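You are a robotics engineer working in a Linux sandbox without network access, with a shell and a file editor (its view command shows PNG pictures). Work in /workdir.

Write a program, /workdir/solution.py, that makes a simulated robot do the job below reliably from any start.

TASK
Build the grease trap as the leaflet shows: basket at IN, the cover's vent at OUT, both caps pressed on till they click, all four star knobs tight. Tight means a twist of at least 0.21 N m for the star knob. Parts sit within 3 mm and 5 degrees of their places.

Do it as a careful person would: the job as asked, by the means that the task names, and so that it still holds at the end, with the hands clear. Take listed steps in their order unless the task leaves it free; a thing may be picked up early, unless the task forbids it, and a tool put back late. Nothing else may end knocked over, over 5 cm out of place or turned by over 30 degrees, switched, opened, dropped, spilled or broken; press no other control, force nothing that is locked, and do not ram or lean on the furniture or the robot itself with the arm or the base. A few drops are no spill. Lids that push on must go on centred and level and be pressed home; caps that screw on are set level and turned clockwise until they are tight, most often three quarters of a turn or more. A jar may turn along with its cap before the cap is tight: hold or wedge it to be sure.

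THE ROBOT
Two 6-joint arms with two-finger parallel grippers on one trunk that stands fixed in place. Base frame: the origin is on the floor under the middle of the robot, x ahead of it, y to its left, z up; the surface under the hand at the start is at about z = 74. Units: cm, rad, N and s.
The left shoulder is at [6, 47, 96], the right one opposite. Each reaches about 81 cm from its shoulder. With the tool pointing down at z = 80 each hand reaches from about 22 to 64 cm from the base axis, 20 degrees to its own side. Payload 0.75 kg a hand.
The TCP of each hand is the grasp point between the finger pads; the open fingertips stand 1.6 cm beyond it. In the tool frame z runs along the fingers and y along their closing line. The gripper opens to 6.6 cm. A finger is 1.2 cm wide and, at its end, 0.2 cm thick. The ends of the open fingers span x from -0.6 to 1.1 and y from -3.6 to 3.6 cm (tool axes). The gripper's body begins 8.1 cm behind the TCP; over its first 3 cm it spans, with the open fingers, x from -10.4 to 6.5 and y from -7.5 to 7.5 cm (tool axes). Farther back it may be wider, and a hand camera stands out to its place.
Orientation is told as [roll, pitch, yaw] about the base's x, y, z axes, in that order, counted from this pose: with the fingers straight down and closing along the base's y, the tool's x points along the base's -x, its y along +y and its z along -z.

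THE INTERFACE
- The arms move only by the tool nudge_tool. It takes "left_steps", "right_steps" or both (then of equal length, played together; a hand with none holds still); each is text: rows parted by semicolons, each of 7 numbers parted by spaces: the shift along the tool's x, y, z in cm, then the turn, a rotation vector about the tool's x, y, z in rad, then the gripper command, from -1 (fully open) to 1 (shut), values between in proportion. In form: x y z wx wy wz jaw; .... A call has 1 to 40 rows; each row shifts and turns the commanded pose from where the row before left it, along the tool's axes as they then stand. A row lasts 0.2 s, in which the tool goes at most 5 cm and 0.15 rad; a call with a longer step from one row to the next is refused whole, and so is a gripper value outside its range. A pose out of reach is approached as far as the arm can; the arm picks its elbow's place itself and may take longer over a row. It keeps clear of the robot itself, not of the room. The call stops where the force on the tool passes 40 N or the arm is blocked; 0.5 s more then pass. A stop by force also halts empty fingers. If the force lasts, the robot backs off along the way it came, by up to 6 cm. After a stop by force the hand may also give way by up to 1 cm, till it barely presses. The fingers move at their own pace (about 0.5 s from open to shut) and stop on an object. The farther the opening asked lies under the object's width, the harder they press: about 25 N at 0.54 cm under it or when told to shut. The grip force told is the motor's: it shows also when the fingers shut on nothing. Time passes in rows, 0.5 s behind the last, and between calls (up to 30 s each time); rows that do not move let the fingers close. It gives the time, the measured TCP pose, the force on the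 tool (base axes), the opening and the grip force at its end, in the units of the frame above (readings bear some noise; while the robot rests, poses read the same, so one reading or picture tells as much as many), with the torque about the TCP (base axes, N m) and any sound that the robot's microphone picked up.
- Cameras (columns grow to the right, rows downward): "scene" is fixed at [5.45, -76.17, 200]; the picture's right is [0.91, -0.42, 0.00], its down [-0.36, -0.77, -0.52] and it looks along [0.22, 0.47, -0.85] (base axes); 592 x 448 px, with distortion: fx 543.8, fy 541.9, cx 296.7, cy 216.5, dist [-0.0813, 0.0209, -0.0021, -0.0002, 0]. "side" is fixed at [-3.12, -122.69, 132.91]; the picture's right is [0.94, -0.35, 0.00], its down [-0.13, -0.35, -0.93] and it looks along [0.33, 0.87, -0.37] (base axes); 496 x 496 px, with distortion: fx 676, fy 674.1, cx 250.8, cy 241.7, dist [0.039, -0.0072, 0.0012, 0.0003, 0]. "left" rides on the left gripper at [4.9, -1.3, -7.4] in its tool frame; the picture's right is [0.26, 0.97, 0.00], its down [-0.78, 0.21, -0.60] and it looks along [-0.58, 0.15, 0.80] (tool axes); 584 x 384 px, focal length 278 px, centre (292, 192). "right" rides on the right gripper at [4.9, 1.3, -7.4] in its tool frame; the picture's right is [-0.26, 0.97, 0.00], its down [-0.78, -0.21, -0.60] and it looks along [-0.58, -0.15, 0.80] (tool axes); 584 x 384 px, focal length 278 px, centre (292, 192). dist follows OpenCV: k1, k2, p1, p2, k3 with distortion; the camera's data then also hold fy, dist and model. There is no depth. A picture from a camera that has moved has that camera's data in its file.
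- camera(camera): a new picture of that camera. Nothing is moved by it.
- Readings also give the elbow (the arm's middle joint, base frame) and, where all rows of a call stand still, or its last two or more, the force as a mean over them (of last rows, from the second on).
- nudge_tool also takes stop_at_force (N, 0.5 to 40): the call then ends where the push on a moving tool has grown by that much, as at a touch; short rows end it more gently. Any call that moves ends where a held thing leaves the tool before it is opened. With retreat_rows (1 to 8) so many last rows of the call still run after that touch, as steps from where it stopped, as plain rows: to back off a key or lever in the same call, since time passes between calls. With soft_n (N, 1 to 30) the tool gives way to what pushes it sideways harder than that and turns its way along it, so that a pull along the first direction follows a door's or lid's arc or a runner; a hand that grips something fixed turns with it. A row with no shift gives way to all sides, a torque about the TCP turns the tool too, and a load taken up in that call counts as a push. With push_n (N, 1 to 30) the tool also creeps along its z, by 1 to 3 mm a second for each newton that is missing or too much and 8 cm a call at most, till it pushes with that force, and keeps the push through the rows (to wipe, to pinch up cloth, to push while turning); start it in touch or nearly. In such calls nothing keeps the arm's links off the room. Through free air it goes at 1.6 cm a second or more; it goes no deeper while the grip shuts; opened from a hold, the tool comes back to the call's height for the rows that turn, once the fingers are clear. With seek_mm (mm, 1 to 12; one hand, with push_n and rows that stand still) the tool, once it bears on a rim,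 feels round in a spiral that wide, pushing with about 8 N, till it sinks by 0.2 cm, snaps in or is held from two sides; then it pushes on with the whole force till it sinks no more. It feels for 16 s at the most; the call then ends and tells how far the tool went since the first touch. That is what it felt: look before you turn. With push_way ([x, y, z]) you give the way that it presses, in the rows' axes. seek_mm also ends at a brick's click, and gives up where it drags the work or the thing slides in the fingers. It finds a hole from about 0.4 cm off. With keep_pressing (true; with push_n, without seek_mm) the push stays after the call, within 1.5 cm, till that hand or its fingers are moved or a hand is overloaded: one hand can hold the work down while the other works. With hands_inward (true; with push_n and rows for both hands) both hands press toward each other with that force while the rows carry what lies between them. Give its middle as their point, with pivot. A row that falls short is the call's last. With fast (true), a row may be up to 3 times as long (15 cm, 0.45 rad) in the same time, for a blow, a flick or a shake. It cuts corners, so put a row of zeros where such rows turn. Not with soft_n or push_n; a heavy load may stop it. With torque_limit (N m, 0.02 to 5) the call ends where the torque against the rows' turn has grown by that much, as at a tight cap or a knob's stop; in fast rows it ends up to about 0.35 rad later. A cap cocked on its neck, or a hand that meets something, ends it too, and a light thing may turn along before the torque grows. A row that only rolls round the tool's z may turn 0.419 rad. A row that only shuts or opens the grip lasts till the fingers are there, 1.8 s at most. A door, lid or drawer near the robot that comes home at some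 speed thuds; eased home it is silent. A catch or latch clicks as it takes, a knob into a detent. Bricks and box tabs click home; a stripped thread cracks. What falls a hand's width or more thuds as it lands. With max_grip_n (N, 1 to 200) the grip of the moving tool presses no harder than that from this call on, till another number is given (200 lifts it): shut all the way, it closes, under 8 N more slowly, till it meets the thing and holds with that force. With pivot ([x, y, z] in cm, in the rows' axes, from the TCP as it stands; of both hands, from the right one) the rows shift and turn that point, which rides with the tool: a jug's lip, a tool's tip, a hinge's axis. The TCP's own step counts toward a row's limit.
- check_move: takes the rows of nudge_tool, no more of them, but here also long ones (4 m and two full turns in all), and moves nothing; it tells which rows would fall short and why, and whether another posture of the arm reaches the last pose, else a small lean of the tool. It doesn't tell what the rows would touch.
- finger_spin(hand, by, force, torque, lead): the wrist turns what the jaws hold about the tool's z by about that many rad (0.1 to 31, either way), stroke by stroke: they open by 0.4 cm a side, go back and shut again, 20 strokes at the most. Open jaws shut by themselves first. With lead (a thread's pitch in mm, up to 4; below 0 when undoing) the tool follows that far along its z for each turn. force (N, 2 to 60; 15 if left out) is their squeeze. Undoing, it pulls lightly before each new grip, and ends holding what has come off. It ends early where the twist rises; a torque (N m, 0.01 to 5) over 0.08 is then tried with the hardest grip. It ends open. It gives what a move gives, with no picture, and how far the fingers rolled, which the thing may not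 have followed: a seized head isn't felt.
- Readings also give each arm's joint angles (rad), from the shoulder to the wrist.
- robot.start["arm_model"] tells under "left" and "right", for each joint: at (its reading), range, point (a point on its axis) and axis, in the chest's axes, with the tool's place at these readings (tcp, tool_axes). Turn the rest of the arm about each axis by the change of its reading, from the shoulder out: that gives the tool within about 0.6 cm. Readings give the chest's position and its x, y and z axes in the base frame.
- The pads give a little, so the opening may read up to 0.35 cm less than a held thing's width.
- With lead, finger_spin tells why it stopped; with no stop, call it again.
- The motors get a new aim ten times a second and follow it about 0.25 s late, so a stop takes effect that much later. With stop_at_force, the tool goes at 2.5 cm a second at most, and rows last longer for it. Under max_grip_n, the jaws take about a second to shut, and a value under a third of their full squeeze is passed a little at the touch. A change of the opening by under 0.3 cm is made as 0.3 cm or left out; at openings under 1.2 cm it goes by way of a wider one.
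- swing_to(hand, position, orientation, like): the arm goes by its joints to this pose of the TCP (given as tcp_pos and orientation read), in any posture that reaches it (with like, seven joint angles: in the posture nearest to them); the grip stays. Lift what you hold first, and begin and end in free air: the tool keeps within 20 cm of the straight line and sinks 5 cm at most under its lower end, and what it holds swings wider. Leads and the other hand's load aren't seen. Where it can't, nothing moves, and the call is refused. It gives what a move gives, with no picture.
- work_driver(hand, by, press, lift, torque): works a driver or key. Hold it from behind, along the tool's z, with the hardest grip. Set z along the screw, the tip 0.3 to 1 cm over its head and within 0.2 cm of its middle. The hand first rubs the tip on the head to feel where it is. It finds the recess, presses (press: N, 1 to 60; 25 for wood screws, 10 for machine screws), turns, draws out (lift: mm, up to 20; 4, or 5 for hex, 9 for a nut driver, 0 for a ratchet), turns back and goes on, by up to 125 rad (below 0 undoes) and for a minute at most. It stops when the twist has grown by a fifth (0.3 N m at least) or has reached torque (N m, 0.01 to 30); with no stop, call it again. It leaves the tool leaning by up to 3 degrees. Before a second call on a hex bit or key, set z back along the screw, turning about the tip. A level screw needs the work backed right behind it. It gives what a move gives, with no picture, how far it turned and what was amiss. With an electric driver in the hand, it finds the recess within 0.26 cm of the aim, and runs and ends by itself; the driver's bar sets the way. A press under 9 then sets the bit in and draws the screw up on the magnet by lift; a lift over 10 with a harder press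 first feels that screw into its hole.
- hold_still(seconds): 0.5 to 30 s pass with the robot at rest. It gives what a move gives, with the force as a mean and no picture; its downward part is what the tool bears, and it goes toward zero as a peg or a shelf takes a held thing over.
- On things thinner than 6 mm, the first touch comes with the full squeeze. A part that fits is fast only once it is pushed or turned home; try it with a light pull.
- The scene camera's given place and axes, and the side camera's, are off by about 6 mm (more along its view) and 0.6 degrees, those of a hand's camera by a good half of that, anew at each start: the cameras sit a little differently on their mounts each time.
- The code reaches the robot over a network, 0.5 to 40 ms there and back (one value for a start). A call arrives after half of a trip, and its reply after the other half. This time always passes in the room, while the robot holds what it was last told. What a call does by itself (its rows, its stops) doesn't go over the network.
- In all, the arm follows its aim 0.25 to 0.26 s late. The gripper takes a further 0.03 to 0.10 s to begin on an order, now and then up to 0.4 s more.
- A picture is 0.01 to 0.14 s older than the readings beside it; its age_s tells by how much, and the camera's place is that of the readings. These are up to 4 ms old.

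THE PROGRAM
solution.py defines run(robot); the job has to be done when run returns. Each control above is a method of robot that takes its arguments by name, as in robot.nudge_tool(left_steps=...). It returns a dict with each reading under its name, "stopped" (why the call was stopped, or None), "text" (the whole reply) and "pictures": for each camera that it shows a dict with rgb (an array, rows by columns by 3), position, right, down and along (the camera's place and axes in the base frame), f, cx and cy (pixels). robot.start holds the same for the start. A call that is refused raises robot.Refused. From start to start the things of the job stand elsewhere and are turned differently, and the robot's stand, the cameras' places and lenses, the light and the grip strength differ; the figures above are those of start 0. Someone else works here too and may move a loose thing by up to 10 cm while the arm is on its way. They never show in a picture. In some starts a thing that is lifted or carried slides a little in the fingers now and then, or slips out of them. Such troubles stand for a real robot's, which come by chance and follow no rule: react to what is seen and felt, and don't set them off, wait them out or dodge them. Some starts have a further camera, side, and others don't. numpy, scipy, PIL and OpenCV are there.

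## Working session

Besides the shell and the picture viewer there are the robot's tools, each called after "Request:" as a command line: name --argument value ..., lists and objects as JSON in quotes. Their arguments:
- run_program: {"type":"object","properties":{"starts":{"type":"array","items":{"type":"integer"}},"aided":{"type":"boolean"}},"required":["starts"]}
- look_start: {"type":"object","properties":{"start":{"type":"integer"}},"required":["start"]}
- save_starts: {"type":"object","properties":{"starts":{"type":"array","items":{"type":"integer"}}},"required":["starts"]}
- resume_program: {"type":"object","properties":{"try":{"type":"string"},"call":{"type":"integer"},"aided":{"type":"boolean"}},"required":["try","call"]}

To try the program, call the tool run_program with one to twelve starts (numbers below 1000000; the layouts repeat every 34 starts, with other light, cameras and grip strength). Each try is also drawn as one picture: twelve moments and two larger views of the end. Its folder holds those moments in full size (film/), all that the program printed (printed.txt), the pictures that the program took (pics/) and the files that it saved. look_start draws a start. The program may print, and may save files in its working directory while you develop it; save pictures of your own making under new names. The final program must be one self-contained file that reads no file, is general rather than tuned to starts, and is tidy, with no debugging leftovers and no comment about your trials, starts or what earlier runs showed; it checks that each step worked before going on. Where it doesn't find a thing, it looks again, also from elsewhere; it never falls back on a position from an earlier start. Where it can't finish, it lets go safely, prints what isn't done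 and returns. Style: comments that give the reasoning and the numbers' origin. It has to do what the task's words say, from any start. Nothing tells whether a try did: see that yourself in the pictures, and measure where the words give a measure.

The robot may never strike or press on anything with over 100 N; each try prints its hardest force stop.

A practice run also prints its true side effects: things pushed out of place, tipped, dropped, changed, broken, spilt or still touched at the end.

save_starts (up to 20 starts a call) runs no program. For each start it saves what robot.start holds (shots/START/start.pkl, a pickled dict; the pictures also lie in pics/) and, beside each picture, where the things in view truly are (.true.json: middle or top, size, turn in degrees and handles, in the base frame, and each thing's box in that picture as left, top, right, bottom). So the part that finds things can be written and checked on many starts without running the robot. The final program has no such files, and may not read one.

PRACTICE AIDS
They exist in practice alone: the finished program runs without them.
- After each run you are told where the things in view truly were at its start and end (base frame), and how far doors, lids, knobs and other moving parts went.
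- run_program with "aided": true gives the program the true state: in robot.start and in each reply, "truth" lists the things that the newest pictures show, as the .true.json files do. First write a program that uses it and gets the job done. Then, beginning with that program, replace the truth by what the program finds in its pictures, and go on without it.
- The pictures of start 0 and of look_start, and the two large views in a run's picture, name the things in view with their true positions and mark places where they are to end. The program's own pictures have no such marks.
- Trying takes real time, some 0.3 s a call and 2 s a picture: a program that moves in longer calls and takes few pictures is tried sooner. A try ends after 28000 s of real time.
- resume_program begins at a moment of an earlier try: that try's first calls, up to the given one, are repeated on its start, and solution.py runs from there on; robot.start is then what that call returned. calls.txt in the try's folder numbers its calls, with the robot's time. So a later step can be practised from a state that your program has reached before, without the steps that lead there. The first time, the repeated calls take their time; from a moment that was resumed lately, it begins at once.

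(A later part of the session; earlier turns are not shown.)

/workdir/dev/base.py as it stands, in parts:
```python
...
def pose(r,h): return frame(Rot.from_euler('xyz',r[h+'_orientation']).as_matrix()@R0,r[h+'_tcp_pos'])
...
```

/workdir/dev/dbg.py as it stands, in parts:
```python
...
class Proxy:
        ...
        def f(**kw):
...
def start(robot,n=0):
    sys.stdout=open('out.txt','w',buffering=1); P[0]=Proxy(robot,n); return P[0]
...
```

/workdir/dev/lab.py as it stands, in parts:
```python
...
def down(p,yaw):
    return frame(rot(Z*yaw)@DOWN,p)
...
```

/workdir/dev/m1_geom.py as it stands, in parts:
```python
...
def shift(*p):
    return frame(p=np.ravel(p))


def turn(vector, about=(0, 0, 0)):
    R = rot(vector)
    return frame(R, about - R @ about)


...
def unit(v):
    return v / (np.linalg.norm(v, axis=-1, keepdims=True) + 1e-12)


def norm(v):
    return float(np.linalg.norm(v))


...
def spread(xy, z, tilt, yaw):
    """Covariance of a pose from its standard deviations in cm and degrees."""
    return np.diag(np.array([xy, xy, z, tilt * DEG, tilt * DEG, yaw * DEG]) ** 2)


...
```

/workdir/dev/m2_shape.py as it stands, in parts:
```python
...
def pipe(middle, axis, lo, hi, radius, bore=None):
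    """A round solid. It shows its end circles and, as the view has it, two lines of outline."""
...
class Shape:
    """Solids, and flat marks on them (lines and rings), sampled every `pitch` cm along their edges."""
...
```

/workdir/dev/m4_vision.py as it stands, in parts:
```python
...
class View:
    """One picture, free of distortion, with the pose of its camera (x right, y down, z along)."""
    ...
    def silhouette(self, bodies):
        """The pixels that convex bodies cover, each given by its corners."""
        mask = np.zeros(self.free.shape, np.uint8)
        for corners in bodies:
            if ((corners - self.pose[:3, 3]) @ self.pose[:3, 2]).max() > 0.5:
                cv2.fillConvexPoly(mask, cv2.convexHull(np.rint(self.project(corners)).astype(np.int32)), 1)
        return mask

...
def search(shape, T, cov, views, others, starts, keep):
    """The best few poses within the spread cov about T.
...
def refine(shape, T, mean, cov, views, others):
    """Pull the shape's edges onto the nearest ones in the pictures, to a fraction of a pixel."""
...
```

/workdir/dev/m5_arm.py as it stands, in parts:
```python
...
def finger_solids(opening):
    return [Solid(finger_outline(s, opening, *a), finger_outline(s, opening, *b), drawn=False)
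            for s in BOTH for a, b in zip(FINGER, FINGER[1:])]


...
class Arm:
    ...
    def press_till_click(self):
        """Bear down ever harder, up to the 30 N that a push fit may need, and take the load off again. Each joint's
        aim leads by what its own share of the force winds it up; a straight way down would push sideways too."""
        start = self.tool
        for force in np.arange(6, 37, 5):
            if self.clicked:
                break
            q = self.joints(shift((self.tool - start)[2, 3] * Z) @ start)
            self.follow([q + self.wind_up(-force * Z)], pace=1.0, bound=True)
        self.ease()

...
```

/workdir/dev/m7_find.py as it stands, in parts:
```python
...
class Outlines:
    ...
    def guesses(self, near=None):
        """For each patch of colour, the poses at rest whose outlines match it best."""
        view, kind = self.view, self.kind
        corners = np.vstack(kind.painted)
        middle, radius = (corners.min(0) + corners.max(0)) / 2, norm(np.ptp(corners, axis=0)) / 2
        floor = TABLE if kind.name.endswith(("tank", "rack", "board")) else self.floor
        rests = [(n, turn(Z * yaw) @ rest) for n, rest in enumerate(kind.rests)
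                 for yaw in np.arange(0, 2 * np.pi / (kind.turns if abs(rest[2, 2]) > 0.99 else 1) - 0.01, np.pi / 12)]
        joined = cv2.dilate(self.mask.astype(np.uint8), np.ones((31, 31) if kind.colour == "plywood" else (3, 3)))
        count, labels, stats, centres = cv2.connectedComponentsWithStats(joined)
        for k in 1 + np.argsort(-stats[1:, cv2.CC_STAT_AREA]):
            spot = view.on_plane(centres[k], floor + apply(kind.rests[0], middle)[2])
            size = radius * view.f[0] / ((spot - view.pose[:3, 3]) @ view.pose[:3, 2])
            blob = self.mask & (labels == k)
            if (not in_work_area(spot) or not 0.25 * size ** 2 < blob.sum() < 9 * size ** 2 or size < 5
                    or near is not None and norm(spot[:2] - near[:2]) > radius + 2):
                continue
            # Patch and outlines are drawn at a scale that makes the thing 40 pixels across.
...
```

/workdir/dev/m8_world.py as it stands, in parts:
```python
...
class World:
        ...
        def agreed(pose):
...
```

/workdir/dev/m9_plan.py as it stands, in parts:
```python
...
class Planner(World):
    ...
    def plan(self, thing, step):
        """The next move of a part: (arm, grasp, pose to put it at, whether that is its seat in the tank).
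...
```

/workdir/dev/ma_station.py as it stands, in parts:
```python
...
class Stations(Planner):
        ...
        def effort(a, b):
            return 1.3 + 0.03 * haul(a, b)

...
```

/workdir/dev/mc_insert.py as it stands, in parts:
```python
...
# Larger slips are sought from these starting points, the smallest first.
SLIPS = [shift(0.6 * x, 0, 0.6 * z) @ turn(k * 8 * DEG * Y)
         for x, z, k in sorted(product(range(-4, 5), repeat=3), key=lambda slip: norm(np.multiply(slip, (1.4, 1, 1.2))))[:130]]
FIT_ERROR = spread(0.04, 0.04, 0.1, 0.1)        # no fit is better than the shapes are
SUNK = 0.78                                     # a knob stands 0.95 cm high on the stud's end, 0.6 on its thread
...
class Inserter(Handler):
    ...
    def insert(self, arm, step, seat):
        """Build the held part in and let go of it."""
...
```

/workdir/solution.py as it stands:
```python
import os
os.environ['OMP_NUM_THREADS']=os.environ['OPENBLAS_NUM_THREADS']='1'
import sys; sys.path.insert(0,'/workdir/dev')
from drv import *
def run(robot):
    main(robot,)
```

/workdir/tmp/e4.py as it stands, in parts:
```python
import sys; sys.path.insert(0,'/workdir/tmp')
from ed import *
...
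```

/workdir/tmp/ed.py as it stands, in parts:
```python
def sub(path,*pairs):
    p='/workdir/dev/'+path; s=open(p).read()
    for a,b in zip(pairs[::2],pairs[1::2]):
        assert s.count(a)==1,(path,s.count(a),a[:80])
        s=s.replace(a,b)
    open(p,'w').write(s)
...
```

```bash
cd /workdir; cat dev/m9_plan.py dev/ma_station.py; cat tmp/build.py
```

```text
from m8_world import *
# ======================================================================================
# Planning: which grasp serves both where a part lies and where it has to go, and where the tank should stand.
# ======================================================================================
BACK = 4.5                                      # the hand comes in and leaves along its fingers, from this far
LEANEST = 58 * DEG                              # a hand that leans farther comes too near the table


class Step:
    """A part and its seat in the tank's frame. Counted from there upward, it first meets its guides at `mouth`
    and is clear of the tank at `clear`. A knob is turned clockwise by `twist` to start its thread."""

    def __init__(self, name, x, y, z, mouth, clear, twist=0.0):
        self.name, self.seat, self.mouth, self.clear = name, shift(x, y, z), mouth, clear
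        self.turns = [np.eye(4), turn(-twist * Z)] if twist else [np.eye(4)]
        count = 12 if twist else KINDS[name].turns
        self.seats = np.array([self.seat @ turn(Z * k * 2 * np.pi / count) for k in range(count)])


# In the leaflet's order.
STEPS = [Step("basket", CRADLE, 0, 0.2, 12.6, 14.3),
         *(Step(name, x, 0, 0.2, 12.6, 15.0) for name, x in zip(("weir plate", "scum plate") * 2, SLOTS)),
         Step("inlet pipe", -NOTCH, 0, 6.2, 6.6, 8.4), Step("outlet tee", NOTCH, 0, 6.2, 6.6, 13.0),
         Step("rodding cap", VENT, 0, 10.1, 0.7, 4.0), Step("cover", 0, 0, RIM, 1.4, 3.5),
         *(Step("star knob", x, y, RIM + LID, 0.9, 2.8, twist=0.6) for x, y in STUDS),
         Step("vent cap", VENT, 0, RIM + 0.85, 1.0, 2.8)]


def pinches(points, closings, along, width, most, beyond=(0.0,), cost=0.0):
    """Grasps that close on a point along one of these axes. The fingers point `along`, leaned by up to `most`
    degrees round the closing axis, and the point lies so many cm beyond the TCP. The first of each is best."""
    grasps = []
    for point, closing, lean, depth, s in product(points, closings, np.arange(-most, most + 1, 7.5), beyond, BOTH):
        z = rot(closing * lean * DEG) @ along
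        grasps.append((frame(np.c_[np.cross(s * closing, z), s * closing, z], point - depth * z), width,
                       cost + 0.06 * norm(np.subtract(point, points[0])) + 0.6 * abs(depth - beyond[0])))
    return grasps


def bar_pinches(points, across, width, height, beyond):
    """Grasps on a level bar. For more reach the hand may roll round the bar and pinch it corner to corner."""
    rolls = [(roll, rot(np.cross(across, Z) * roll)) for roll in np.array([0, -10, 10, -20, 20, -30, 30]) * DEG]
    return [grasp for roll, R in rolls
            for grasp in pinches(points, [R @ across], R @ -Z, width * np.cos(roll) + height * abs(np.sin(roll)),
                                 45, [beyond], 2.5 * abs(roll))]


def round_z(count, start=0.0):
    return [rot(Z * (start + k * np.pi / count)) @ X for k in range(count)]


class Grasps:
    """Tool poses in a part's frame, with the width that the fingers meet and what speaks against each."""

    def __init__(self, name, grasps, spare=1.5):
        poses, widths, costs = (np.array(column) for column in zip(*grasps))
        openings = np.minimum(widths + spare, OPEN)
        balls = np.array([placed(hand_balls(opening), pose) for opening, pose in zip(openings, poses)])
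        gaps = -SHAPES[name].depth(balls[..., :3].reshape(-1, 3)).reshape(len(poses), -1) - balls[..., 3]
        free = gaps.min(1) > 0.2                # the open hand has to fit round the part itself
        self.poses, self.widths, self.costs, self.openings, self.balls = (
            a[free] for a in (poses, widths, costs, openings, balls))


TOP_EDGE = pinches([(0, y, 11.3) for y in (0, -2, 2, -4, 4)], [X], -Z, 0.4, 45, [0.2])
GRASPS = {
    "tank": Grasps("tank", [grasp for x, y in product(BOTH, BOTH)
                            for grasp in pinches([(x * NOTCH, y * 4.9, 11.6)], [X], -Z, 0.3, 30, [0.2])], 1.8),
    "closed tank": Grasps("closed tank", bar_pinches([(0, 0, RIM + 3.5)], Y, 1.36, 1.05, 0.0)),
    "basket": Grasps("basket", bar_pinches([(0, y, 11.25) for y in (0, -2, 2)], X, 1.2, 1.1, 0.3)
                     + pinches([(0, s * 5.35, 8.0) for s in BOTH], [Y], -Z, 0.3, 135, [0.6], 0.5)),
    "weir plate": Grasps("weir plate", TOP_EDGE, 1.4),
    "scum plate": Grasps("scum plate", TOP_EDGE, 1.4),
    "inlet pipe": Grasps("inlet pipe", pinches([(0, y, 5.5) for y in (0, -1, 1)], [X], -Z, 1.1, 45, [0.7, 1.0])
                         + pinches([(x, 0, 2.6) for x in (-1.8, 1.8)], [Y], -Z, 3.2, 180, [0.3, 0.9], 0.6)),
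    "outlet tee": Grasps("outlet tee",
                         pinches([(RISER, 0, z) for z in (2.6, 3.6, 1.0)], [Y], -Z, 3.2, 180, [0.2, 0.8])
                         + pinches([(0, y, 5.5) for y in (0, -1.6, 1.6)], [X], -Z, 1.1, 90, [0.7])
                         + pinches([(RISER, 0, z) for z in (-1.0, -3.0)], round_z(8), -Z, 3.2, 180, [0.5], 0.3)),
    # A small part that has tumbled is taken from the side or from below.
    "rodding cap": Grasps("rodding cap", pinches([(0, 0, 1.55)], round_z(6), -Z, 3.66, 105, [0.9, 1.15])
                          + pinches([(0, 0, 1.1)], round_z(6), Z, 3.66, 45, [1.15])),
    "vent cap": Grasps("vent cap", pinches([(0, 0, 0.95)], round_z(6), -Z, 2.84, 105, [0.9, 1.1, 1.3])
                       + pinches([(0, 0, 0.55)], round_z(6), Z, 2.84, 45, [1.2])),
    # A hand that leans by more than 23 degrees finds the stud poorly.
    "star knob": Grasps("star knob", [
        (pose, width, cost + np.clip(12 * (0.92 + pose[2, 2]), 0, 2.2)) for pose, width, cost in
        pinches([(0, 0, 1.1)], round_z(3, np.pi / 6), -Z, 2.75, 45, [0.8, 1.0, 1.2])
        + pinches([(0, 0, 0.75)], round_z(3), Z, 3.0, 135, [1.25], 0.3)]),
    "cover": Grasps("cover", bar_pinches([(0.1, 0, 3.5)], Y, 1.36, 1.05, 0.0)),
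}


class Planner(World):
    def grasp_costs(self, arm, thing, poses, rise, chosen=None):
        """For a thing at each of these poses, the cost of each grasp as far as the arm's reach decides:
        it has to come in along the fingers and to rise this far. Infinite where it cannot."""
        grasps = GRASPS[thing.name]
        tools = poses[:, None] @ grasps.poses[slice(None) if chosen is None else chosen]
        lean = np.arccos(np.clip(-tools[..., 2, 2], -1, 1))
        costs = np.full(lean.shape, np.inf)
        steep = lean < LEANEST
        tools = tools[steep]
        margin = np.min([arm.margin(T) for T in (tools, tools @ shift(-BACK * Z), shift(rise * Z) @ tools)], 0)
        costs[steep] = np.where(margin > 0.02, 0.9 * lean[steep] ** 2 + 2.5 * np.maximum(0.3 - margin, 0)
                                + 0.04 * np.abs(arm.joints(tools)[:, 5]), np.inf)
        return costs

    def crowding(self, thing, pose, chosen, others):
        """What it costs that the open hand comes near to other things in these grasps; infinite if it meets one."""
        grasps = GRASPS[thing.name]
        balls = placed(grasps.balls[chosen].reshape(-1, 4), pose).reshape(len(chosen), -1, 4)
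        back = np.pad(-(pose @ grasps.poses[chosen])[:, None, :3, 2], ((0, 0), (0, 0), (0, 1)))
        gaps = self.gaps(np.concatenate([balls + cm * back for cm in (0, 1.5, BACK)], 1), others)
        least = gaps.min(1)
        return np.where(least > 0.08, 12 * (np.maximum(1 - gaps, 0) ** 2).mean(1) + 2 * np.maximum(0.5 - least, 0), np.inf)

    def usable(self, arm, thing, poses, rise, chosen=None):
        """The whole cost of each grasp for the thing at each of these poses."""
        costs, others = self.grasp_costs(arm, thing, poses, rise, chosen), self.others(thing)
        index = np.arange(costs.shape[1]) if chosen is None else np.asarray(chosen)
        for pose, row in zip(poses, costs):
            reached = np.flatnonzero(np.isfinite(row))
            if len(reached):
                row[reached] += self.crowding(thing, pose, index[reached], others)
        return costs

    def rise_for(self, thing):
        """How far a thing has to be lifted to come free."""
        heights = np.arange(1.5, 15, 1.0)
        gaps = self.gaps(placed(thing.kind.balls, np.array([shift(h * Z) @ thing.pose for h in heights])),
                         self.others(thing)).min(1)
        return heights[np.argmax(gaps > min(0.9, gaps.max() - 0.01))]

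    def own_costs(self, thing):
        """What speaks against each grasp in itself, and for being like one that has failed."""
        grasps = GRASPS[thing.name]
        return grasps.costs + sum(1.5 * np.exp(-np.linalg.norm(grasps.poses - grasps.poses[k], axis=(1, 2)) ** 2 / 2)
                                  for k in thing.misses)

    def choose(self, step, without=()):
        """The loose part for a step that is easiest to take."""
        def cost(thing):
            return min((self.usable(arm, thing, thing.pose[None], 3.0)[0] + self.own_costs(thing)).min()
                       for arm in self.arms)

        loose = [thing for thing in self.named(step.name) if thing not in without]
        return min(loose, key=cost) if len(loose) > 1 else loose[0]

    def plan(self, thing, step):
        """The next move of a part: (arm, grasp, pose to put it at, whether that is its seat in the tank).
        Where no grasp serves at both ends, the part is first set down so that it can be taken anew."""
        own, goals, best = self.own_costs(thing), self.tank.pose @ step.seats, (np.inf,)
        takes = {arm: self.usable(arm, thing, thing.pose[None], self.rise_for(thing))[0] + own for arm in self.arms}
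        puts = {arm: 1.5 * np.max([self.usable(arm, thing, goals @ way, step.clear) for way in step.turns], 0)
                for arm in self.arms}
        for arm in self.arms:
            costs = takes[arm] + puts[arm]
            goal, grasp = np.unravel_index(np.argmin(costs), costs.shape)
            best = min(best, (costs[goal, grasp], arm, grasp, goals[goal], True), key=lambda plan: plan[0])
        if best[0] > 2.6 and "plate" not in thing.name:             # a plate does not stand by itself
            best = min(best, self.plan_stop(thing, takes, {arm: puts[arm].min(0) + own for arm in self.arms}),
                       key=lambda plan: plan[0])
        if best[0] > 14:
            raise Setback(f"no grasp reaches the {thing.name} and its place")
        return best[1:]

    def resting_places(self, thing, turns=1):
        """Poses in which a thing would lie steadily: on the table, on one board or on the cover.
        Of those that are the same after 1 / turns of a turn, only one is given."""
        kind, others, rests = thing.kind, self.others(thing), [np.eye(4)]
        if thing.name == "outlet tee":
            rests = [rest for rest in kind.rests if abs(tilt_of(rest) - 58 * DEG) < 0.04 or abs(rest[2, 1]) > 0.9]
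        elif kind.shape.radius < 3 and tilt_of(thing.pose) > 1:     # on its side, as a step toward standing
            rests += [shift(kind.shape.half[1] * Z) @ turn(s * np.pi / 2 * X) for s in BOTH]
        turned = np.array([turn(Z * yaw) @ rest for rest in rests
                           for yaw in np.arange(0, 2 * np.pi / turns - 0.01, np.pi / 6)])
        pitch = 3.0 if kind.shape.radius > 3 or len(rests) > 1 else 2.0
        poses = []
        for support in [None, *self.named("rack", "board", "closed tank")]:
            if support:
                top = support.shape.solids[0].corners.max(0)
                cells = np.mgrid[-top[0]:top[0]:pitch, -top[1]:top[1]:pitch, top[2]:top[2] + 1]
                spots = apply(support.pose, cells.reshape(3, -1).T)
            else:
                spots = np.mgrid[25:62:pitch, -60:60:pitch, TABLE:TABLE + 1].reshape(3, -1).T
            for spot in spots:
                at = shift(spot) @ turned
                points = placed(kind.balls, at)[..., :3] - spot
                feet = spot + np.where(points[..., 2:] < 0.4, points, 0) * (0.2 if thing.name == "cover" else 1)
                if support:
                    inside = (top[:2] - np.abs(apply(inv(support.pose), feet)[..., :2])).min(-1)
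                else:
                    inside = np.min([self.on_table(feet), *(-board.shape.depth(
                        apply(inv(board.pose), feet + 0.4 * Z).reshape(-1, 3)).reshape(len(at), -1)
                        for board in self.named("rack", "board"))], 0)
                poses += list(at[inside.min(1) > 1.0])
        poses = np.array(poses)
        balls = placed(kind.balls, poses)       # its underside is raised, so that the support does not count
        balls[..., 2] = np.maximum(balls[..., 2], balls[..., 2].min(1, keepdims=True) + 1.5)
        return poses[self.gaps(balls, others).min(1) > 1.3]

    def place_near(self, arm, wanted):
        """Where to set the held thing down: as wanted, unless it has shifted in the fingers too far for that."""
        def spare(poses):
            tools = poses @ inv(arm.hold)
            gaps = self.gaps(placed(hand_balls(arm.opening + 1.4), tools), self.others(arm.held)).min(-1)
            return np.min([arm.margin(tools), arm.margin(shift(3 * Z) @ tools), gaps + 0.25], 0)

        if "plate" in arm.held.name or spare(wanted[None])[0] > -0.08:
            return wanted
        places = self.resting_places(arm.held)
        ways = np.linalg.norm((places - wanted)[:, :3] * [5, 5, 5, 1], axis=(1, 2))
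        places = places[np.argsort(ways)[:1500]]
        return places[np.argmax(np.minimum(spare(places), 0.2))] if len(places) else wanted

    def on_table(self, points):
        """How far points lie inside the part of the table that is known for sure: where things have lain."""
        return -(points[..., :2] @ self.table[:, :2].T + self.table[:, 2]).max(-1)

    def plan_stop(self, thing, takes, puts):
        """The best place to set a thing down between a grasp that takes it and one that builds it in."""
        everywhere, best = self.resting_places(thing, thing.kind.turns if tilt_of(thing.pose) < 0.2 else 1), (np.inf,)
        for up, first, second in product(np.unique(everywhere[:, 2, :3].round(3) + 0.0, axis=0), takes, puts):
            places = everywhere[everywhere[:, 2, :3] @ up > 0.998]
            steep = -GRASPS[thing.name].poses[:, :3, 2] @ up > np.cos(LEANEST)
            pairs = [(arm, costs, [k for k in np.argsort(costs) if steep[k] and costs[k] < np.inf][:60])
                     for arm, costs in ((first, takes[first]), (second, puts[second]))]
            if not all(chosen for _, _, chosen in pairs):
                continue
            hopes = sum((self.grasp_costs(arm, thing, places, 3.0, chosen) + costs[chosen]).min(1)
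                        for arm, costs, chosen in pairs) + 0.01 * np.linalg.norm(places[:, :3, 3] - thing.middle, axis=1)
            for k in np.argsort(hopes)[:40]:
                if hopes[k] + 1.0 < best[0]:
                    down, on = (self.usable(arm, thing, places[[k]], 3.0, chosen)[0] + costs[chosen]
                                for arm, costs, chosen in pairs)
                    best = min(best, (down.min() + on.min() + 1.0, first, pairs[0][2][np.argmin(down)], places[k], False),
                               key=lambda plan: plan[0])
        return best
from m9_plan import *
# ======================================================================================
# Stations. Neither arm reaches all over the tank from above, so the tank is drawn to where they do.
# ======================================================================================
UPRIGHT_REACH = 56.5                            # from the shoulder, for a hand that turns a knob without leaning


def level_poses(places):
    """Poses on the table for rows of x, y and yaw."""
    poses = np.tile(np.eye(4), (len(places), 1, 1))
    poses[:, :3, :3] = Rotation.from_rotvec(np.outer(places[:, 2], Z)).as_matrix()
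    poses[:, :3, 3] = np.c_[places[:, :2], np.full(len(places), STAND)]
    return poses


def place_of(T):
    return np.array([T[0, 3], T[1, 3], yaw_of(T)])


def haul(a, b):
    """How far the tank's ends travel between places."""
    return np.linalg.norm((b - a)[..., :2], axis=-1) + 13 * np.abs(wrap((b - a)[..., 2]))


class Stations(Planner):
    def leeway(self, places):
        """How far the tank at these places is from meeting a loose thing, or from leaving the table."""
        points = np.vstack([apply(thing.pose, thing.kind.balls[:, :3]) for thing in self.things
                            if thing is not self.tank and thing.seat is None])
        points = points[np.abs(points[:, 1]) < 36]
        half = np.c_[np.where(points[:, 2] > TABLE + 6, 15.6, 13), np.where(points[:, 2] > TABLE + 11, 9.9, 8)]
        poses = level_poses(places)
        gaps = [(np.abs((points - part[:, None, :3, 3]) @ part[:, :3, :2]) - half).max(2).min(1)
                for part in np.array_split(poses, len(poses) // 200 + 1)]
        feet = placed(np.array([(x * 13, y * 8, 0, 0) for x, y in product(BOTH, BOTH)], float), poses)
        return np.minimum(np.concatenate(gaps) - 1.2, self.on_table(feet).min(1) + 1.0)

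    def rate_stations(self):
        """List the places where the tank can stand, and what each step would cost with the tank there."""
        places = np.mgrid[33:60:1.5, -14:17:1.5, -np.pi:np.pi - 0.01:np.pi / 18].reshape(3, -1).T
        self.stations = places[self.leeway(places) > 0]
        things = []
        for step in STEPS:
            things.append(self.choose(step, things))
        self.station_costs = np.array([self.rate(thing, step) for thing, step in zip(things, STEPS)]).T

    def rate(self, thing, step):
        poses = level_poses(self.stations)
        grasps, turns, seats = GRASPS[thing.name], thing.kind.turns, poses @ step.seat
        reach = np.min([np.linalg.norm(seats[:, :2, 3] - arm.shoulder[:2], axis=1) for arm in self.arms], 0)
        turning = (thing.name == "star knob") * np.interp(reach - UPRIGHT_REACH, (-2, 0, 0.1), (0, 0.3, 3.0))
        if thing.built_in:
            return 4 * turning
        alike = np.array([thing.pose @ turn(Z * k * 2 * np.pi / turns) for k in range(turns)])
        own = grasps.costs + self.crowding(thing, self.tank.pose @ step.seat, np.arange(len(grasps.costs)),
                                           [(self.tank.shape, self.tank.pose)])
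        fitting, best = np.flatnonzero(own < own.min() + (0.01 if turns > 2 else 2)), np.inf
        for arm in self.arms:
            takes = self.usable(arm, thing, alike, self.rise_for(thing)).min(0)
            # A part can be set down and taken anew, but there is little room for that where both arms reach.
            detour = np.inf if "plate" in thing.name else 2.5 if np.isfinite(takes).any() and thing.name != "cover" else 5
            takes = own[fitting] + np.minimum(takes[fitting], detour)
            good = np.argsort(takes)[:80]
            puts = np.vstack([self.grasp_costs(arm, thing, part, step.clear, fitting[good])
                              for part in np.array_split(seats, 8)])
            best = np.minimum(best, (1.5 * puts + takes[good]).min(1))
        beside = (np.abs(((thing.middle - poses[:, :3, 3])[:, None] @ poses[:, :3, :2])[:, 0]) - (13, 9.9)).max(1)
        best += 0.1 * np.maximum(9 - beside, 0) * (thing.middle[2] < TABLE + 8)        # the hand needs room by the part
        return np.minimum(best + turning, 12)

    def best_station(self, costs):
        """Where the tank should go for steps with these costs, with at most one more move to come; None to stay."""
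        def effort(a, b):
            return 1.3 + 0.03 * haul(a, b)

        places, here, totals = self.stations, place_of(self.tank.pose), costs.sum(1)
        for k in range(1, costs.shape[1]):
            tails = costs[:, k:].sum(1)
            later = np.argsort(tails)[:30]
            totals = np.minimum(totals, costs[:, :k].sum(1) + (effort(places[:, None], places[later]) + tails[later]).min(1))
        nearest, best = np.argmin(haul(here, places)), np.argmin(totals + effort(here, places))
        if haul(here, places[nearest]) > 3 or totals[best] + effort(here, places[best]) < totals[nearest]:
            return places[best]

    def station_for(self, thing, step, test):
        """The best station for a part's step at which the test raises no setback; None if the tank is there."""
        costs, here = self.station_costs[:, STEPS.index(step):].copy(), self.tank.pose
        costs[:, 0] = self.rate(thing, step)
        for _ in range(8):
            goal = self.best_station(costs)
            self.set_tank(here if goal is None else level_poses(goal[None])[0])
            try:
                test()
                return goal
            except Setback as setback:
                # The stations round this one will hardly do, and those that promise no more are in doubt.
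                apart = haul(place_of(self.tank.pose), self.stations)
                costs[:, 0] += 8 * (apart < 6) + 3 * (costs[:, 0] > costs[np.argmin(apart), 0] - 1)
                reason = setback
            finally:
                self.set_tank(here)
        raise reason

    def way_to(self, goal):
        """Places of the tank, a cm apart, that lead to the goal: straight, or with a turn at a roomy spot."""
        here, ways = place_of(self.tank.pose), []
        for angle in wrap(goal[2] - here[2]) + np.array([-2 * np.pi, 0, 2 * np.pi]):
            end = np.r_[goal[:2], here[2] + angle]
            spots = np.mgrid[38:57:2.0, -10:13:2.0].reshape(2, -1).T
            if abs(angle) < 4.5:
                ways += [[here, end]] + [[here, np.r_[spot, here[2]], np.r_[spot, end[2]], end] for spot in spots]

        def filled(corners, every):
            return np.vstack([here, *(np.linspace(a, b, int(norm((b - a) * [1, 1, 13]) / every) + 2)[1:]
                                      for a, b in zip(corners, corners[1:]))])

        def cost(places):
            return (np.linalg.norm(np.diff(places, axis=0) * [1, 1, 13], axis=1).sum()
                    + 30 * np.maximum(0.5 - self.leeway(places), 0).sum())

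        def strain(places):
            own = GRASPS[self.tank.name].costs
            best = np.min([self.grasp_costs(arm, self.tank, level_poses(places), 0) + own for arm in self.arms], (0, 2))
            return 6 * np.clip(best - 0.7, 0, 4).sum()

        costs, best = [cost(filled(corners, 2.5)) for corners in ways], (np.inf,)
        for k in np.argsort(costs):
            if costs[k] < best[0]:
                best = min(best, (costs[k] + strain(filled(ways[k], 2.5)), k))
        return filled(ways[best[1]], 1.0)

    def best_pinch(self, places):
        """The arm and grasp that draw the tank farthest along these places, and through how many of them."""
        thing, poses, best = self.tank, level_poses(places), (-np.inf,)
        loose = [(other.shape, other.pose) for other in self.things if other is not thing and other.seat is None]
        # A pinch bears little torque. The table's friction acts on the tank as on a ring of 8 cm radius.
        drag = unit(np.gradient(places, axis=0) * [1, 1, 8])
        levers = (poses[:, None] @ GRASPS[thing.name].poses)[..., :2, 3] - places[:, None, :2]
        torques = np.abs(8 * drag[:, 2:] - levers[..., 0] * drag[:, 1:2] + levers[..., 1] * drag[:, :1])
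        for arm in self.arms:
            first = self.usable(arm, thing, poses[:1], 0)[0] + self.own_costs(thing)
            chosen = np.flatnonzero(np.isfinite(first))
            if len(chosen):
                costs = self.grasp_costs(arm, thing, poses, 0, chosen) + 0.06 * torques[:, chosen]
                costs += [self.crowding(thing, pose, chosen, loose) for pose in poses]
                # Each cm gained is worth a little, and arriving saves a new grasp.
                worth = (0.06 * np.arange(len(poses)) + (np.arange(len(poses)) == len(poses) - 1))[:, None]
                worth = worth - np.maximum.accumulate(costs) - 0.3 * first[chosen]
                worth[:min(3, len(poses) - 1)] = -np.inf
                last, k = np.unravel_index(np.argmax(worth), worth.shape)
                best = max(best, (worth[last, k], arm, chosen[k], last + 1), key=lambda pinch: pinch[0])
        if best[0] == -np.inf:
            raise Setback(f"neither hand can draw the {thing.name} on")
        return best[1:]
import glob,re
out=[open('/workdir/dev/head.txt').read()]
for p in sorted(glob.glob('/workdir/dev/m[0-9a-z]_*.py')):
    s=re.sub(r'^from m\w_\w+ import \*\n','',open(p).read(),flags=re.M)
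    out.append(s.strip('\n')+'\n\n\n')
open('/workdir/solution.py','w').write(''.join(out).rstrip('\n')+'\n')
```

```bash
cd /workdir; cp -r dev tmp/dev_bak8; awk 'length>120 {print FILENAME":"FNR": "$0}' dev/head.txt dev/m*_*.py; cat tmp/ed.py; python tmp/build.py; python - <<'E'
import ast,collections,re
s=open('/workdir/solution.py').read()
t=ast.parse(s)
words=collections.Counter(re.findall(r'\w+',re.sub(r'#.*','',s)))
for n in ast.walk(t):
    if isinstance(n,(ast.FunctionDef,ast.ClassDef)) and words[n.name]<2: print('unused def',n.name)
    if isinstance(n,ast.Name) and isinstance(n.ctx,ast.Store) and words[n.id]<2: print('unused name',n.id,n.lineno)
    if isinstance(n,ast.Attribute) and isinstance(n.ctx,ast.Store):
        if not any(isinstance(m,ast.Attribute) and isinstance(m.ctx,ast.Load) and m.attr==n.attr for m in ast.walk(t)): print('unused attr',n.attr,n.lineno)
    if isinstance(n,(ast.Import,ast.ImportFrom)):
        for a in n.names:
            if words[a.asname or a.name]<2: print('unused import',a.name)
    if isinstance(n,ast.FunctionDef):
        st={m.id for m in ast.walk(n) if isinstance(m,ast.Name) and isinstance(m.ctx,ast.Store)}|{a.arg for a in n.args.args}
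        ld={m.id for m in ast.walk(n) if isinstance(m,ast.Name) and isinstance(m.ctx,ast.Load)}
        for x in st-ld-{'_','self'}: print('unused local',n.name,x)
E
```

```text
dev/m3_parts.py:113:     "stud": Shape([pipe((0, 0), 2, 0, 0.76, 0.29)], 0.1, rings=[(0.9 * Z, 2, 0.19)]),     # as it stands out of the cover
dev/m6_calib.py:19:     return refine(tips, best.pose, np.eye(4), cov + block_diag(0.3 * np.outer(along, along), np.zeros((3, 3))), [view], ())
dev/m6_calib.py:24:     fingers = cv2.erode(view.silhouette([solid.corners for solid in finger_solids(opening)]), np.ones((31, 31), np.uint8))
dev/m6_calib.py:36:             view, opening = View(arm.robot.start["pictures"][arm.name], arm.told_mount), arm.robot.start[arm.name + "_opening"]
dev/m7_find.py:36:         grids = np.vstack([list(product(*(np.linspace(a, b, int((b - a) / 2.5) + 2) for a, b in zip(c.min(0), c.max(0)))))
dev/m7_find.py:157:                 for _ in range(4 if blob.sum() > 1.15 * outline.sum() / scale ** 2 else 1):     # two things as one patch
dev/m8_world.py:8: OWN_STAND = (19.5, 84.8)                                # its front (x) and top (z), and 1.5 cm that the robot keeps off it
dev/m8_world.py:190:             return 0.6 * lean + 2 * np.maximum(0.55 - np.arccos(np.clip(ways @ unit(spot - unlike.pose[:3, 3]), -1, 1)), 0)
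dev/m8_world.py:284:         for found in sorted(filter(None, (agreed(single.pose) for single in singles if single)), key=lambda f: -f.merit):
dev/m9_plan.py:116:         return np.where(least > 0.08, 12 * (np.maximum(1 - gaps, 0) ** 2).mean(1) + 2 * np.maximum(0.5 - least, 0), np.inf)
dev/m9_plan.py:232:                         for arm, costs, chosen in pairs) + 0.01 * np.linalg.norm(places[:, :3, 3] - thing.middle, axis=1)
dev/m9_plan.py:237:                     best = min(best, (down.min() + on.min() + 1.0, first, pairs[0][2][np.argmin(down)], places[k], False),
dev/ma_station.py:61:             detour = np.inf if "plate" in thing.name else 2.5 if np.isfinite(takes).any() and thing.name != "cover" else 5
dev/ma_station.py:80:             totals = np.minimum(totals, costs[:, :k].sum(1) + (effort(places[:, None], places[later]) + tails[later]).min(1))
dev/mc_insert.py:10:          for x, z, k in sorted(product(range(-4, 5), repeat=3), key=lambda slip: norm(np.multiply(slip, (1.4, 1, 1.2))))[:130]]
dev/mc_insert.py:315:         cov = {"star knob": spread(0.12, 0.3, 2, 8), "cover": spread(0.3, 0.3, 1, 1)}.get(step.name, spread(0.12, 0.3, 0.5, 1))
def sub(path,*pairs):
    p='/workdir/dev/'+path; s=open(p).read()
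    for a,b in zip(pairs[::2],pairs[1::2]):
        assert s.count(a)==1,(path,s.count(a),a[:80])
        s=s.replace(a,b)
    open(p,'w').write(s)
def cut(path,a,b,new):
    """Replace from the start of a up to (not including) b; b=None: to the end."""
    p='/workdir/dev/'+path; s=open(p).read()
    assert s.count(a)==1,(path,s.count(a),a); i=s.index(a); j=len(s) if b is None else s.index(b,i+1)
    open(p,'w').write(s[:i]+new+s[j:])
unused local guesses count
```

```bash
cd /workdir; python - <<'E'
import re,glob,numpy as np
out=[]
for d in sorted(glob.glob('runs/04[1-6]*')):
    try: L=open(d+'/out.txt').read().split('\n')
    except: continue
    for i,l in enumerate(L):
        m=re.search(r'preclick \[.*?\] \((\S+) (\S+) (\S+)',l)
        if m:
            a=np.array(m.groups(),float)
            for l2 in L[i+1:i+8]:
                m2=re.search(r' ease \[(.*?)\] \((\S+) (\S+) (\S+)',l2)
                if m2: b=np.array(m2.groups()[1:],float); f=m2[1].split()[-1]
                m3=re.search(r' click (\w+)',l2)
                if m3: out.append((np.linalg.norm((b-a)[:2]).round(2),(b-a)[2].round(2),m3[1],f,d[-12:])); break
out.sort()
print(len(out)); 
for o in out[-12:]: print(o)
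print([o for o in out if o[2]=='False'])
E
```

```text
43
(np.float64(0.11), np.float64(-0.11), 'True', '13.2', '045_start170')
(np.float64(0.12), np.float64(-0.28), 'True', '14.7', '045_start174')
(np.float64(0.12), np.float64(-0.13), 'True', '15.4', '041_start167')
(np.float64(0.13), np.float64(-0.16), 'True', '17.', '046_start172')
(np.float64(0.14), np.float64(-0.31), 'True', '29.4', '045_start174')
(np.float64(0.14), np.float64(-0.18), 'True', '13.9', '045_start173')
(np.float64(0.15), np.float64(-0.8), 'True', '16.', '046_start176')
(np.float64(0.16), np.float64(-0.32), 'True', '11.2', '045_start181')
(np.float64(0.19), np.float64(-0.91), 'True', '16.5', '046_start184')
(np.float64(0.27), np.float64(-0.24), 'True', '15.1', '045_start182')
(np.float64(0.38), np.float64(-0.8), 'True', '12.2', '046_start182')
(np.float64(0.89), np.float64(-1.67), 'False', '2.2', '046_start184')
[(np.float64(0.89), np.float64(-1.67), 'False', '2.2', '046_start184')]
```

```bash
cd /workdir; cat > tmp/e90.py <<'E'
import sys; sys.path.insert(0,'/workdir/tmp')
from ed import *
sub('m3_parts.py','''    "stud": Shape([pipe((0, 0), 2, 0, 0.76, 0.29)], 0.1, rings=[(0.9 * Z, 2, 0.19)]),     # as it stands out of the cover''',
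'''    "stud": Shape([pipe((0, 0), 2, 0, 0.76, 0.29)], 0.1, rings=[(0.9 * Z, 2, 0.19)]),       # the end above the cover''')
sub('m6_calib.py','''    return refine(tips, best.pose, np.eye(4), cov + block_diag(0.3 * np.outer(along, along), np.zeros((3, 3))), [view], ())''',
'''    cov = cov + block_diag(0.3 * np.outer(along, along), np.zeros((3, 3)))
    return refine(tips, best.pose, np.eye(4), cov, [view], ())''',
'''    fingers = cv2.erode(view.silhouette([solid.corners for solid in finger_solids(opening)]), np.ones((31, 31), np.uint8))
''','''    fingers = view.silhouette([solid.corners for solid in finger_solids(opening)])
    fingers = cv2.erode(fingers, np.ones((31, 31), np.uint8))
''',
'''            view, opening = View(arm.robot.start["pictures"][arm.name], arm.told_mount), arm.robot.start[arm.name + "_opening"]
''','''            start = arm.robot.start
            view, opening = View(start["pictures"][arm.name], arm.told_mount), start[arm.name + "_opening"]
''')
sub('m7_find.py','''        grids = np.vstack([list(product(*(np.linspace(a, b, int((b - a) / 2.5) + 2) for a, b in zip(c.min(0), c.max(0)))))
                           for c in self.bodies])
''','''        spans = [zip(corners.min(0), corners.max(0)) for corners in self.bodies]
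        grids = np.vstack([list(product(*(np.linspace(a, b, int((b - a) / 2.5) + 2) for a, b in span)))
                           for span in spans])
''',
'''                for _ in range(4 if blob.sum() > 1.15 * outline.sum() / scale ** 2 else 1):     # two things as one patch
''','''                # A patch that is larger than the outline may be several things that touch.
                for _ in range(4 if blob.sum() > 1.15 * outline.sum() / scale ** 2 else 1):
''',
'''        joined = cv2.dilate(self.mask''','''        patches = cv2.dilate(self.mask''',
'''        count, labels, stats, centres = cv2.connectedComponentsWithStats(joined)''','''        _, labels, stats, centres = cv2.connectedComponentsWithStats(patches)''')
sub('m8_world.py','''OWN_STAND = (19.5, 84.8)                                # its front (x) and top (z), and 1.5 cm that the robot keeps off it''',
'''OWN_STAND = (19.5, 84.8)                                # its front (x) and top (z), and the robot's 1.5 cm of berth''',
'''            return 0.6 * lean + 2 * np.maximum(0.55 - np.arccos(np.clip(ways @ unit(spot - unlike.pose[:3, 3]), -1, 1)), 0)
''','''            apart = np.arccos(np.clip(ways @ unit(spot - unlike.pose[:3, 3]), -1, 1))
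            return 0.6 * lean + 2 * np.maximum(0.55 - apart, 0)

''',
'''        for found in sorted(filter(None, (agreed(single.pose) for single in singles if single)), key=lambda f: -f.merit):
''','''        candidates = filter(None, (agreed(single.pose) for single in singles if single))
        for found in sorted(candidates, key=lambda candidate: -candidate.merit):
''')
sub('m9_plan.py','''        return np.where(least > 0.08, 12 * (np.maximum(1 - gaps, 0) ** 2).mean(1) + 2 * np.maximum(0.5 - least, 0), np.inf)
''','''        costs = 12 * (np.maximum(1 - gaps, 0) ** 2).mean(1) + 2 * np.maximum(0.5 - least, 0)
        return np.where(least > 0.08, costs, np.inf)
''',
'''                        for arm, costs, chosen in pairs) + 0.01 * np.linalg.norm(places[:, :3, 3] - thing.middle, axis=1)
''','''                        for arm, costs, chosen in pairs)
            hopes += 0.01 * np.linalg.norm(places[:, :3, 3] - thing.middle, axis=1)
''',
'''                    best = min(best, (down.min() + on.min() + 1.0, first, pairs[0][2][np.argmin(down)], places[k], False),
                               key=lambda plan: plan[0])
''','''                    stop = down.min() + on.min() + 1.0, first, pairs[0][2][np.argmin(down)], places[k], False
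                    best = min(best, stop, key=lambda plan: plan[0])
''')
sub('ma_station.py','''            detour = np.inf if "plate" in thing.name else 2.5 if np.isfinite(takes).any() and thing.name != "cover" else 5
            takes = own[fitting] + np.minimum(takes[fitting], detour)
''','''            detour = 2.5 if np.isfinite(takes).any() and thing.name != "cover" else 5
            takes = own[fitting] + np.minimum(takes[fitting], np.inf if "plate" in thing.name else detour)
''',
'''            totals = np.minimum(totals, costs[:, :k].sum(1) + (effort(places[:, None], places[later]) + tails[later]).min(1))
''','''            after = (effort(places[:, None], places[later]) + tails[later]).min(1)
            totals = np.minimum(totals, costs[:, :k].sum(1) + after)
''')
sub('mc_insert.py','''SLIPS = [shift(0.6 * x, 0, 0.6 * z) @ turn(k * 8 * DEG * Y)
         for x, z, k in sorted(product(range(-4, 5), repeat=3), key=lambda slip: norm(np.multiply(slip, (1.4, 1, 1.2))))[:130]]
''','''SLIPS = [shift(0.6 * x, 0, 0.6 * z) @ turn(k * 8 * DEG * Y) for x, z, k in
         sorted(product(range(-4, 5), repeat=3), key=lambda slip: norm(np.multiply(slip, (1.4, 1, 1.2))))[:130]]
''',
'''        cov = {"star knob": spread(0.12, 0.3, 2, 8), "cover": spread(0.3, 0.3, 1, 1)}.get(step.name, spread(0.12, 0.3, 0.5, 1))
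''','''        cov = spread(*{"star knob": (0.12, 0.3, 2, 8), "cover": (0.3, 0.3, 1, 1)}.get(step.name, (0.12, 0.3, 0.5, 1)))
''')
sub('m5_arm.py','''            if self.clicked:
                break
            q = self.joints''','''            if self.clicked or norm((self.tool - start)[:2, 3]) > 0.6:      # it is home, or slides off its spigot
                break
            q = self.joints''')
E
python tmp/e90.py; awk 'length>120 {print FILENAME":"FNR": "$0}' dev/head.txt dev/m*_*.py; cat dev/drv.py | head -60; cat tmp/mk.py
```

```text
"""Development driver: tracing and checkpoints."""
from me_main import *
import dbg
from dbg import *
cv2.setNumThreads(1)
def short(r): return ' | '.join(l for l in r['text'].split('\n') if not l.startswith(('right_','left_','chest','left joints','right joints','clock')))
def setup(overlays=True):
    B=Builder
    import m8_world,mb_handle,mc_insert,md_knob,me_main
    record([m8_world,mb_handle,mc_insert,md_knob,me_main])
    trace(B)
    f=lambda p:None if p is None else '(%.1f,%.1f,%.0f)'%(p[0],p[1],p[2]/DEG)
    wrap_method(B,'work',before=lambda w,s:(log('=== WORK',w.done,s.name),save(w,f'step{w.done}')))
    S=Screwing
    wrap_method(S,'finish',before=lambda j:(log('=== SCREW',j.arm.name,'range',round((j.first-j.last)/DEG)),save(j.world,f'screw{j.world.done}')),after=lambda r,j:log(' screwed',fmt(j.knob.seat),tru(j.knob)))
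    wrap_method(S,'wrench',before=lambda j:log('  wrench'),after=lambda r,j:log('  wrenched %.2f'%r))
    wrap_method(S,'twist',after=lambda r,j:log('   twist %.2f'%r,j.arm.opening,'q6 %.2f'%j.arm.q[5]))
    wrap_method(S,'see',after=lambda r,j:log('   knob',fmt(j.knob.seat),[(t['centre'],t['yaw']) for t in P[0].truth if t['name']=='star knob' and norm(j.knob.middle-t['centre'])<2],'tank',fmt(j.world.tank.pose)))
    wrap_method(Arm,'press_till_click',before=lambda a:log('  preclick',a.force,fmt(a.tool)),after=lambda r,a:log('  click',a.clicked,a.force,fmt(a.tool)))
    wrap_method(Arm,'ease',before=lambda a:log('  ease',a.force,fmt(a.tool)))
    wrap_method(B,'insert',before=lambda w,a,s,seat:(log(' insert',a.name,'lean',round(np.arccos(min(1,-(w.tank.pose@seat@inv(a.hold))[2,2]))/DEG)),save(w,f'insert{w.done}')))
    wrap_method(B,'station_for',after=lambda r,w,t,s,_:log(' station',f(place_of(w.tank.pose)),'->',f(r)))
    wrap_method(B,'press',before=lambda w,c:log(' PRESS'))
    wrap_method(B,'set_down',before=lambda w,a,p:log(' set_down',fmt(p)))
    wrap_method(B,'recover',before=lambda w,put_back:log(' RECOVER',put_back))
    wrap_method(B,'watch',after=lambda r,w,*a:r or log(' NO WATCH'))
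    J=Placing; rel=lambda j:fmt(inv(j.world.tank.pose@j.step.seat)@j.arm.tool@j.arm.hold)
    wrap_method(J,'enter',before=lambda j,wy:log('  before',rel(j)),after=lambda r,j,wy:log('  enter',r,'height %.2f'%j.height,rel(j),j.arm.force))
    wrap_method(J,'is_inside',after=lambda r,j:r or log('  NOT INSIDE'))
    wrap_method(J,'find_stud',after=lambda r,j:log('  stud',j.seat[:2,3],P[0].fit and (round(P[0].fit.share,2),P[0].fit.count)))
    wrap_method(J,'catches',after=lambda r,j,d:log('  catches',r,fmt(j.offset),j.arm.force,'drift',d))
    js=J.sight
    def sight(j):
        b=fmt(j.offset); js(j); j.world.others(); log('  sight',b,'->',fmt(j.offset),tru(j.arm.held),'| tank',fmt(j.world.tank.pose),tru(j.world.tank),j.arm.force)
    J.sight=sight
    wrap_method(B,'release',before=lambda w,a:a.held and log('  release',fmt(inv(w.tank.pose)@a.tool@a.hold),a.force,a.opening))
    wrap_method(B,'add',after=lambda r,w,n,p:log(' found',n,fmt(p),tru(w.things[-1])))
    wrap_method(Arm,'push',before=lambda a,force,**k:log('  prepush',a.force),after=lambda r,a,force,**k:log('  push',force,k,a.clicked,short(a.reply)[:130]))
    g=B.go
    def go(w,a,goal):
        try: return g(w,a,goal)
        except Setback as e:
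            log('  GOFAIL',e,a.q,a.joints(goal) if goal.ndim==2 else goal,w.other(a).q,short(a.reply)[:250]); raise
    B.go=go
    c=B.confirm
    def confirm(w,t,s,views):
        try: return c(w,t,s,views)
        finally:
            r=P[0].fit; log('  confirm',t.built_in,r and f'{r.share:.2f} n{r.count} '+fmt(inv(w.tank.pose)@r.pose),tru(t),'| tank',fmt(w.tank.pose),tru(w.tank))
    B.confirm=confirm
def main(robot,run=None,call=0,until=99,overlays=True,hook=None,post=None,skip=0):
    robot=start(robot,call); setup(overlays); del STEPS[:skip]; until-=skip
    try:
        if run:
            w=load(glob.glob(f'/workdir/runs/{run}*/ck_{call}.pkl')[0])
        else:
            w=Builder(robot); w.look_round(); log('offsets',w.left.offsets/DEG,w.right.offsets/DEG); w.rate_stations()
        if hook: hook(w)
        del STEPS[until:]
        w.build()
import sys
# usage: mk.py "args of main"
open('/workdir/solution.py','w').write(f'''import os
os.environ['OMP_NUM_THREADS']=os.environ['OPENBLAS_NUM_THREADS']='1'
import sys; sys.path.insert(0,'/workdir/dev')
from drv import *
def run(robot):
    main(robot,{sys.argv[1] if len(sys.argv)>1 else ''})
''')
```

```bash
cd /workdir; python - <<'E'
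import re,glob,collections
n=collections.Counter(); ev=[]
for d in sorted(glob.glob('runs/0*')):
    try: L=open(d+'/out.txt').read().split('\n')
    except: continue
    step=None
    for i,l in enumerate(L):
        m=re.search(r'=== WORK (\d+) (.*)',l)
        if m:
            if step!=m[1]+m[2]: n[m[2]]+=1
            step=m[1]+m[2]; name=m[2]
        if 'STOP' in l and 'left the tool' in l: ev.append((d[5:],name if step else None,'thud' in ' '.join(L[i:i+2])))
print(n); 
for e in ev: print(e)
E
```

```text
Counter({'star knob': 178, 'weir plate': 100, 'scum plate': 100, 'cover': 56, 'inlet pipe': 54, 'outlet tee': 53, 'basket': 51, 'rodding cap': 48, 'vent cap': 37})
('029_start12', 'star knob', False)
('032_start0', 'star knob', False)
('032_start0', 'star knob', False)
('032_start0', 'star knob', False)
('032_start0', 'star knob', False)
('032_start0', 'star knob', False)
('032_start0', 'star knob', False)
('032_start0', 'star knob', False)
('032_start0', 'star knob', False)
('032_start14', 'star knob', False)
('039_start120', 'star knob', False)
('039_start125', 'outlet tee', False)
('039_start127', 'cover', False)
('041_start167', 'outlet tee', False)
('046_start178', 'star knob', True)
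('046_start179', 'star knob', False)
('046_start180', 'cover', False)
```

```bash
cd /workdir; cat > tmp/e91.py <<'E'
import sys; sys.path.insert(0,'/workdir/tmp')
from ed import *
s=open('/workdir/dev/m1_geom.py').read()
print(s[:700])
E
python tmp/e91.py; cat dev/head.txt; sed -n 60,90p dev/drv.py
```

```text
import re
from copy import copy
from itertools import chain as concat, product
from types import SimpleNamespace

import cv2
import numpy as np
from scipy.linalg import block_diag
from scipy.ndimage import binary_fill_holes
from scipy.spatial import ConvexHull
from scipy.spatial.transform import Rotation


class Setback(Exception):
    """A step went wrong in a way that another try may mend."""


# ======================================================================================
# Rigid motions. A pose is a 4 x 4 matrix; lengths are in cm.
# ======================================================================================
X, Y, Z = np.eye(3)
DEG = np.pi / 180


def rot(vector):
   
"""Build the grease trap as its leaflet shows.

The arms first calibrate themselves on the tank and find the kit by laying measured shapes on their cameras'
pictures. For each step of the leaflet the tank is drawn to where the arms reach it, one hand brings the part
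while the other one's camera watches, and the result is checked by sight, sound or twist before going on.
"""
        w.build()
        post and post(w)
        if until+skip>=14: w.withdraw(); log('DONE',P[0].clock)
        else: save(w,'end')
    except Exception: log(traceback.format_exc())
def knobtest(w):
    knob=w.pieces.pop(); w.things.append(knob); w.set_tank(w.tank.pose)
    w.tank.shape=w.tank.kind.shape=joined([(SHAPES['closed tank'],np.eye(4)),*((p.shape,p.seat) for p in w.pieces)],0.5)
    for dx,z in ((0,2.35),(0.38,1.95),(0.2,1.95),(0.55,1.95),(0,1.95),(0.38,2.35),(0.38,1.95)):
        j=Screwing(w,knob); arm=j.arm; G=frame(DOWN,z*Z)@shift(-dx*X)
        arm.jaw=WIDE; w.go(arm,j.tool(j.flats(),SPINNING)@shift(-3*Z)); j.see()
        T=j.tool(j.flats(),G); arm.move(T@shift(-3*Z),T,pace=1.2)
        a=j.close(G); wd=arm.opening; out=[]; y0=yaw_of(w.tank.pose)
        for k in range(9):
            arm.follow(j.arc(a-0.06*k,a-0.06*k-0.06,G),pace=1.0,bound=True); t=-np.dot(arm.reply[arm.name+'_torque'],arm.read[:3,2]); out.append('%.2f/%.2f'%(t,arm.opening))
            if arm.opening<wd-0.15 or t>0.62: break
        j.go_back(a); arm.move(arm.tool@shift(-3*Z))
        log('LAB',dx,z,wd,' '.join(out),'tank turned %.1f'%(wrap(yaw_of(w.tank.pose)-y0)/DEG))
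def by_start(**kw):
    """Arguments of main by the start's number: s16=dict(...), other=dict(...)"""
    return kw.get('s'+os.getcwd().split('start')[-1],kw.get('other',{}))
def unscrewtest(w):
    c=Placing.catches; n=Builder.nearest_seat; st={'k':0,'miss':False}
    def catches(j,d):
        r=c(j,d)
        if r and st['k']<2: st['k']+=1; st['miss']=True; raise Setback('TEST')
        return r
    def ns(w,t,s):
        seat,m=n(w,t,s)
        if st['miss']: st['miss']=False; return seat,1.0
        return seat,m
```

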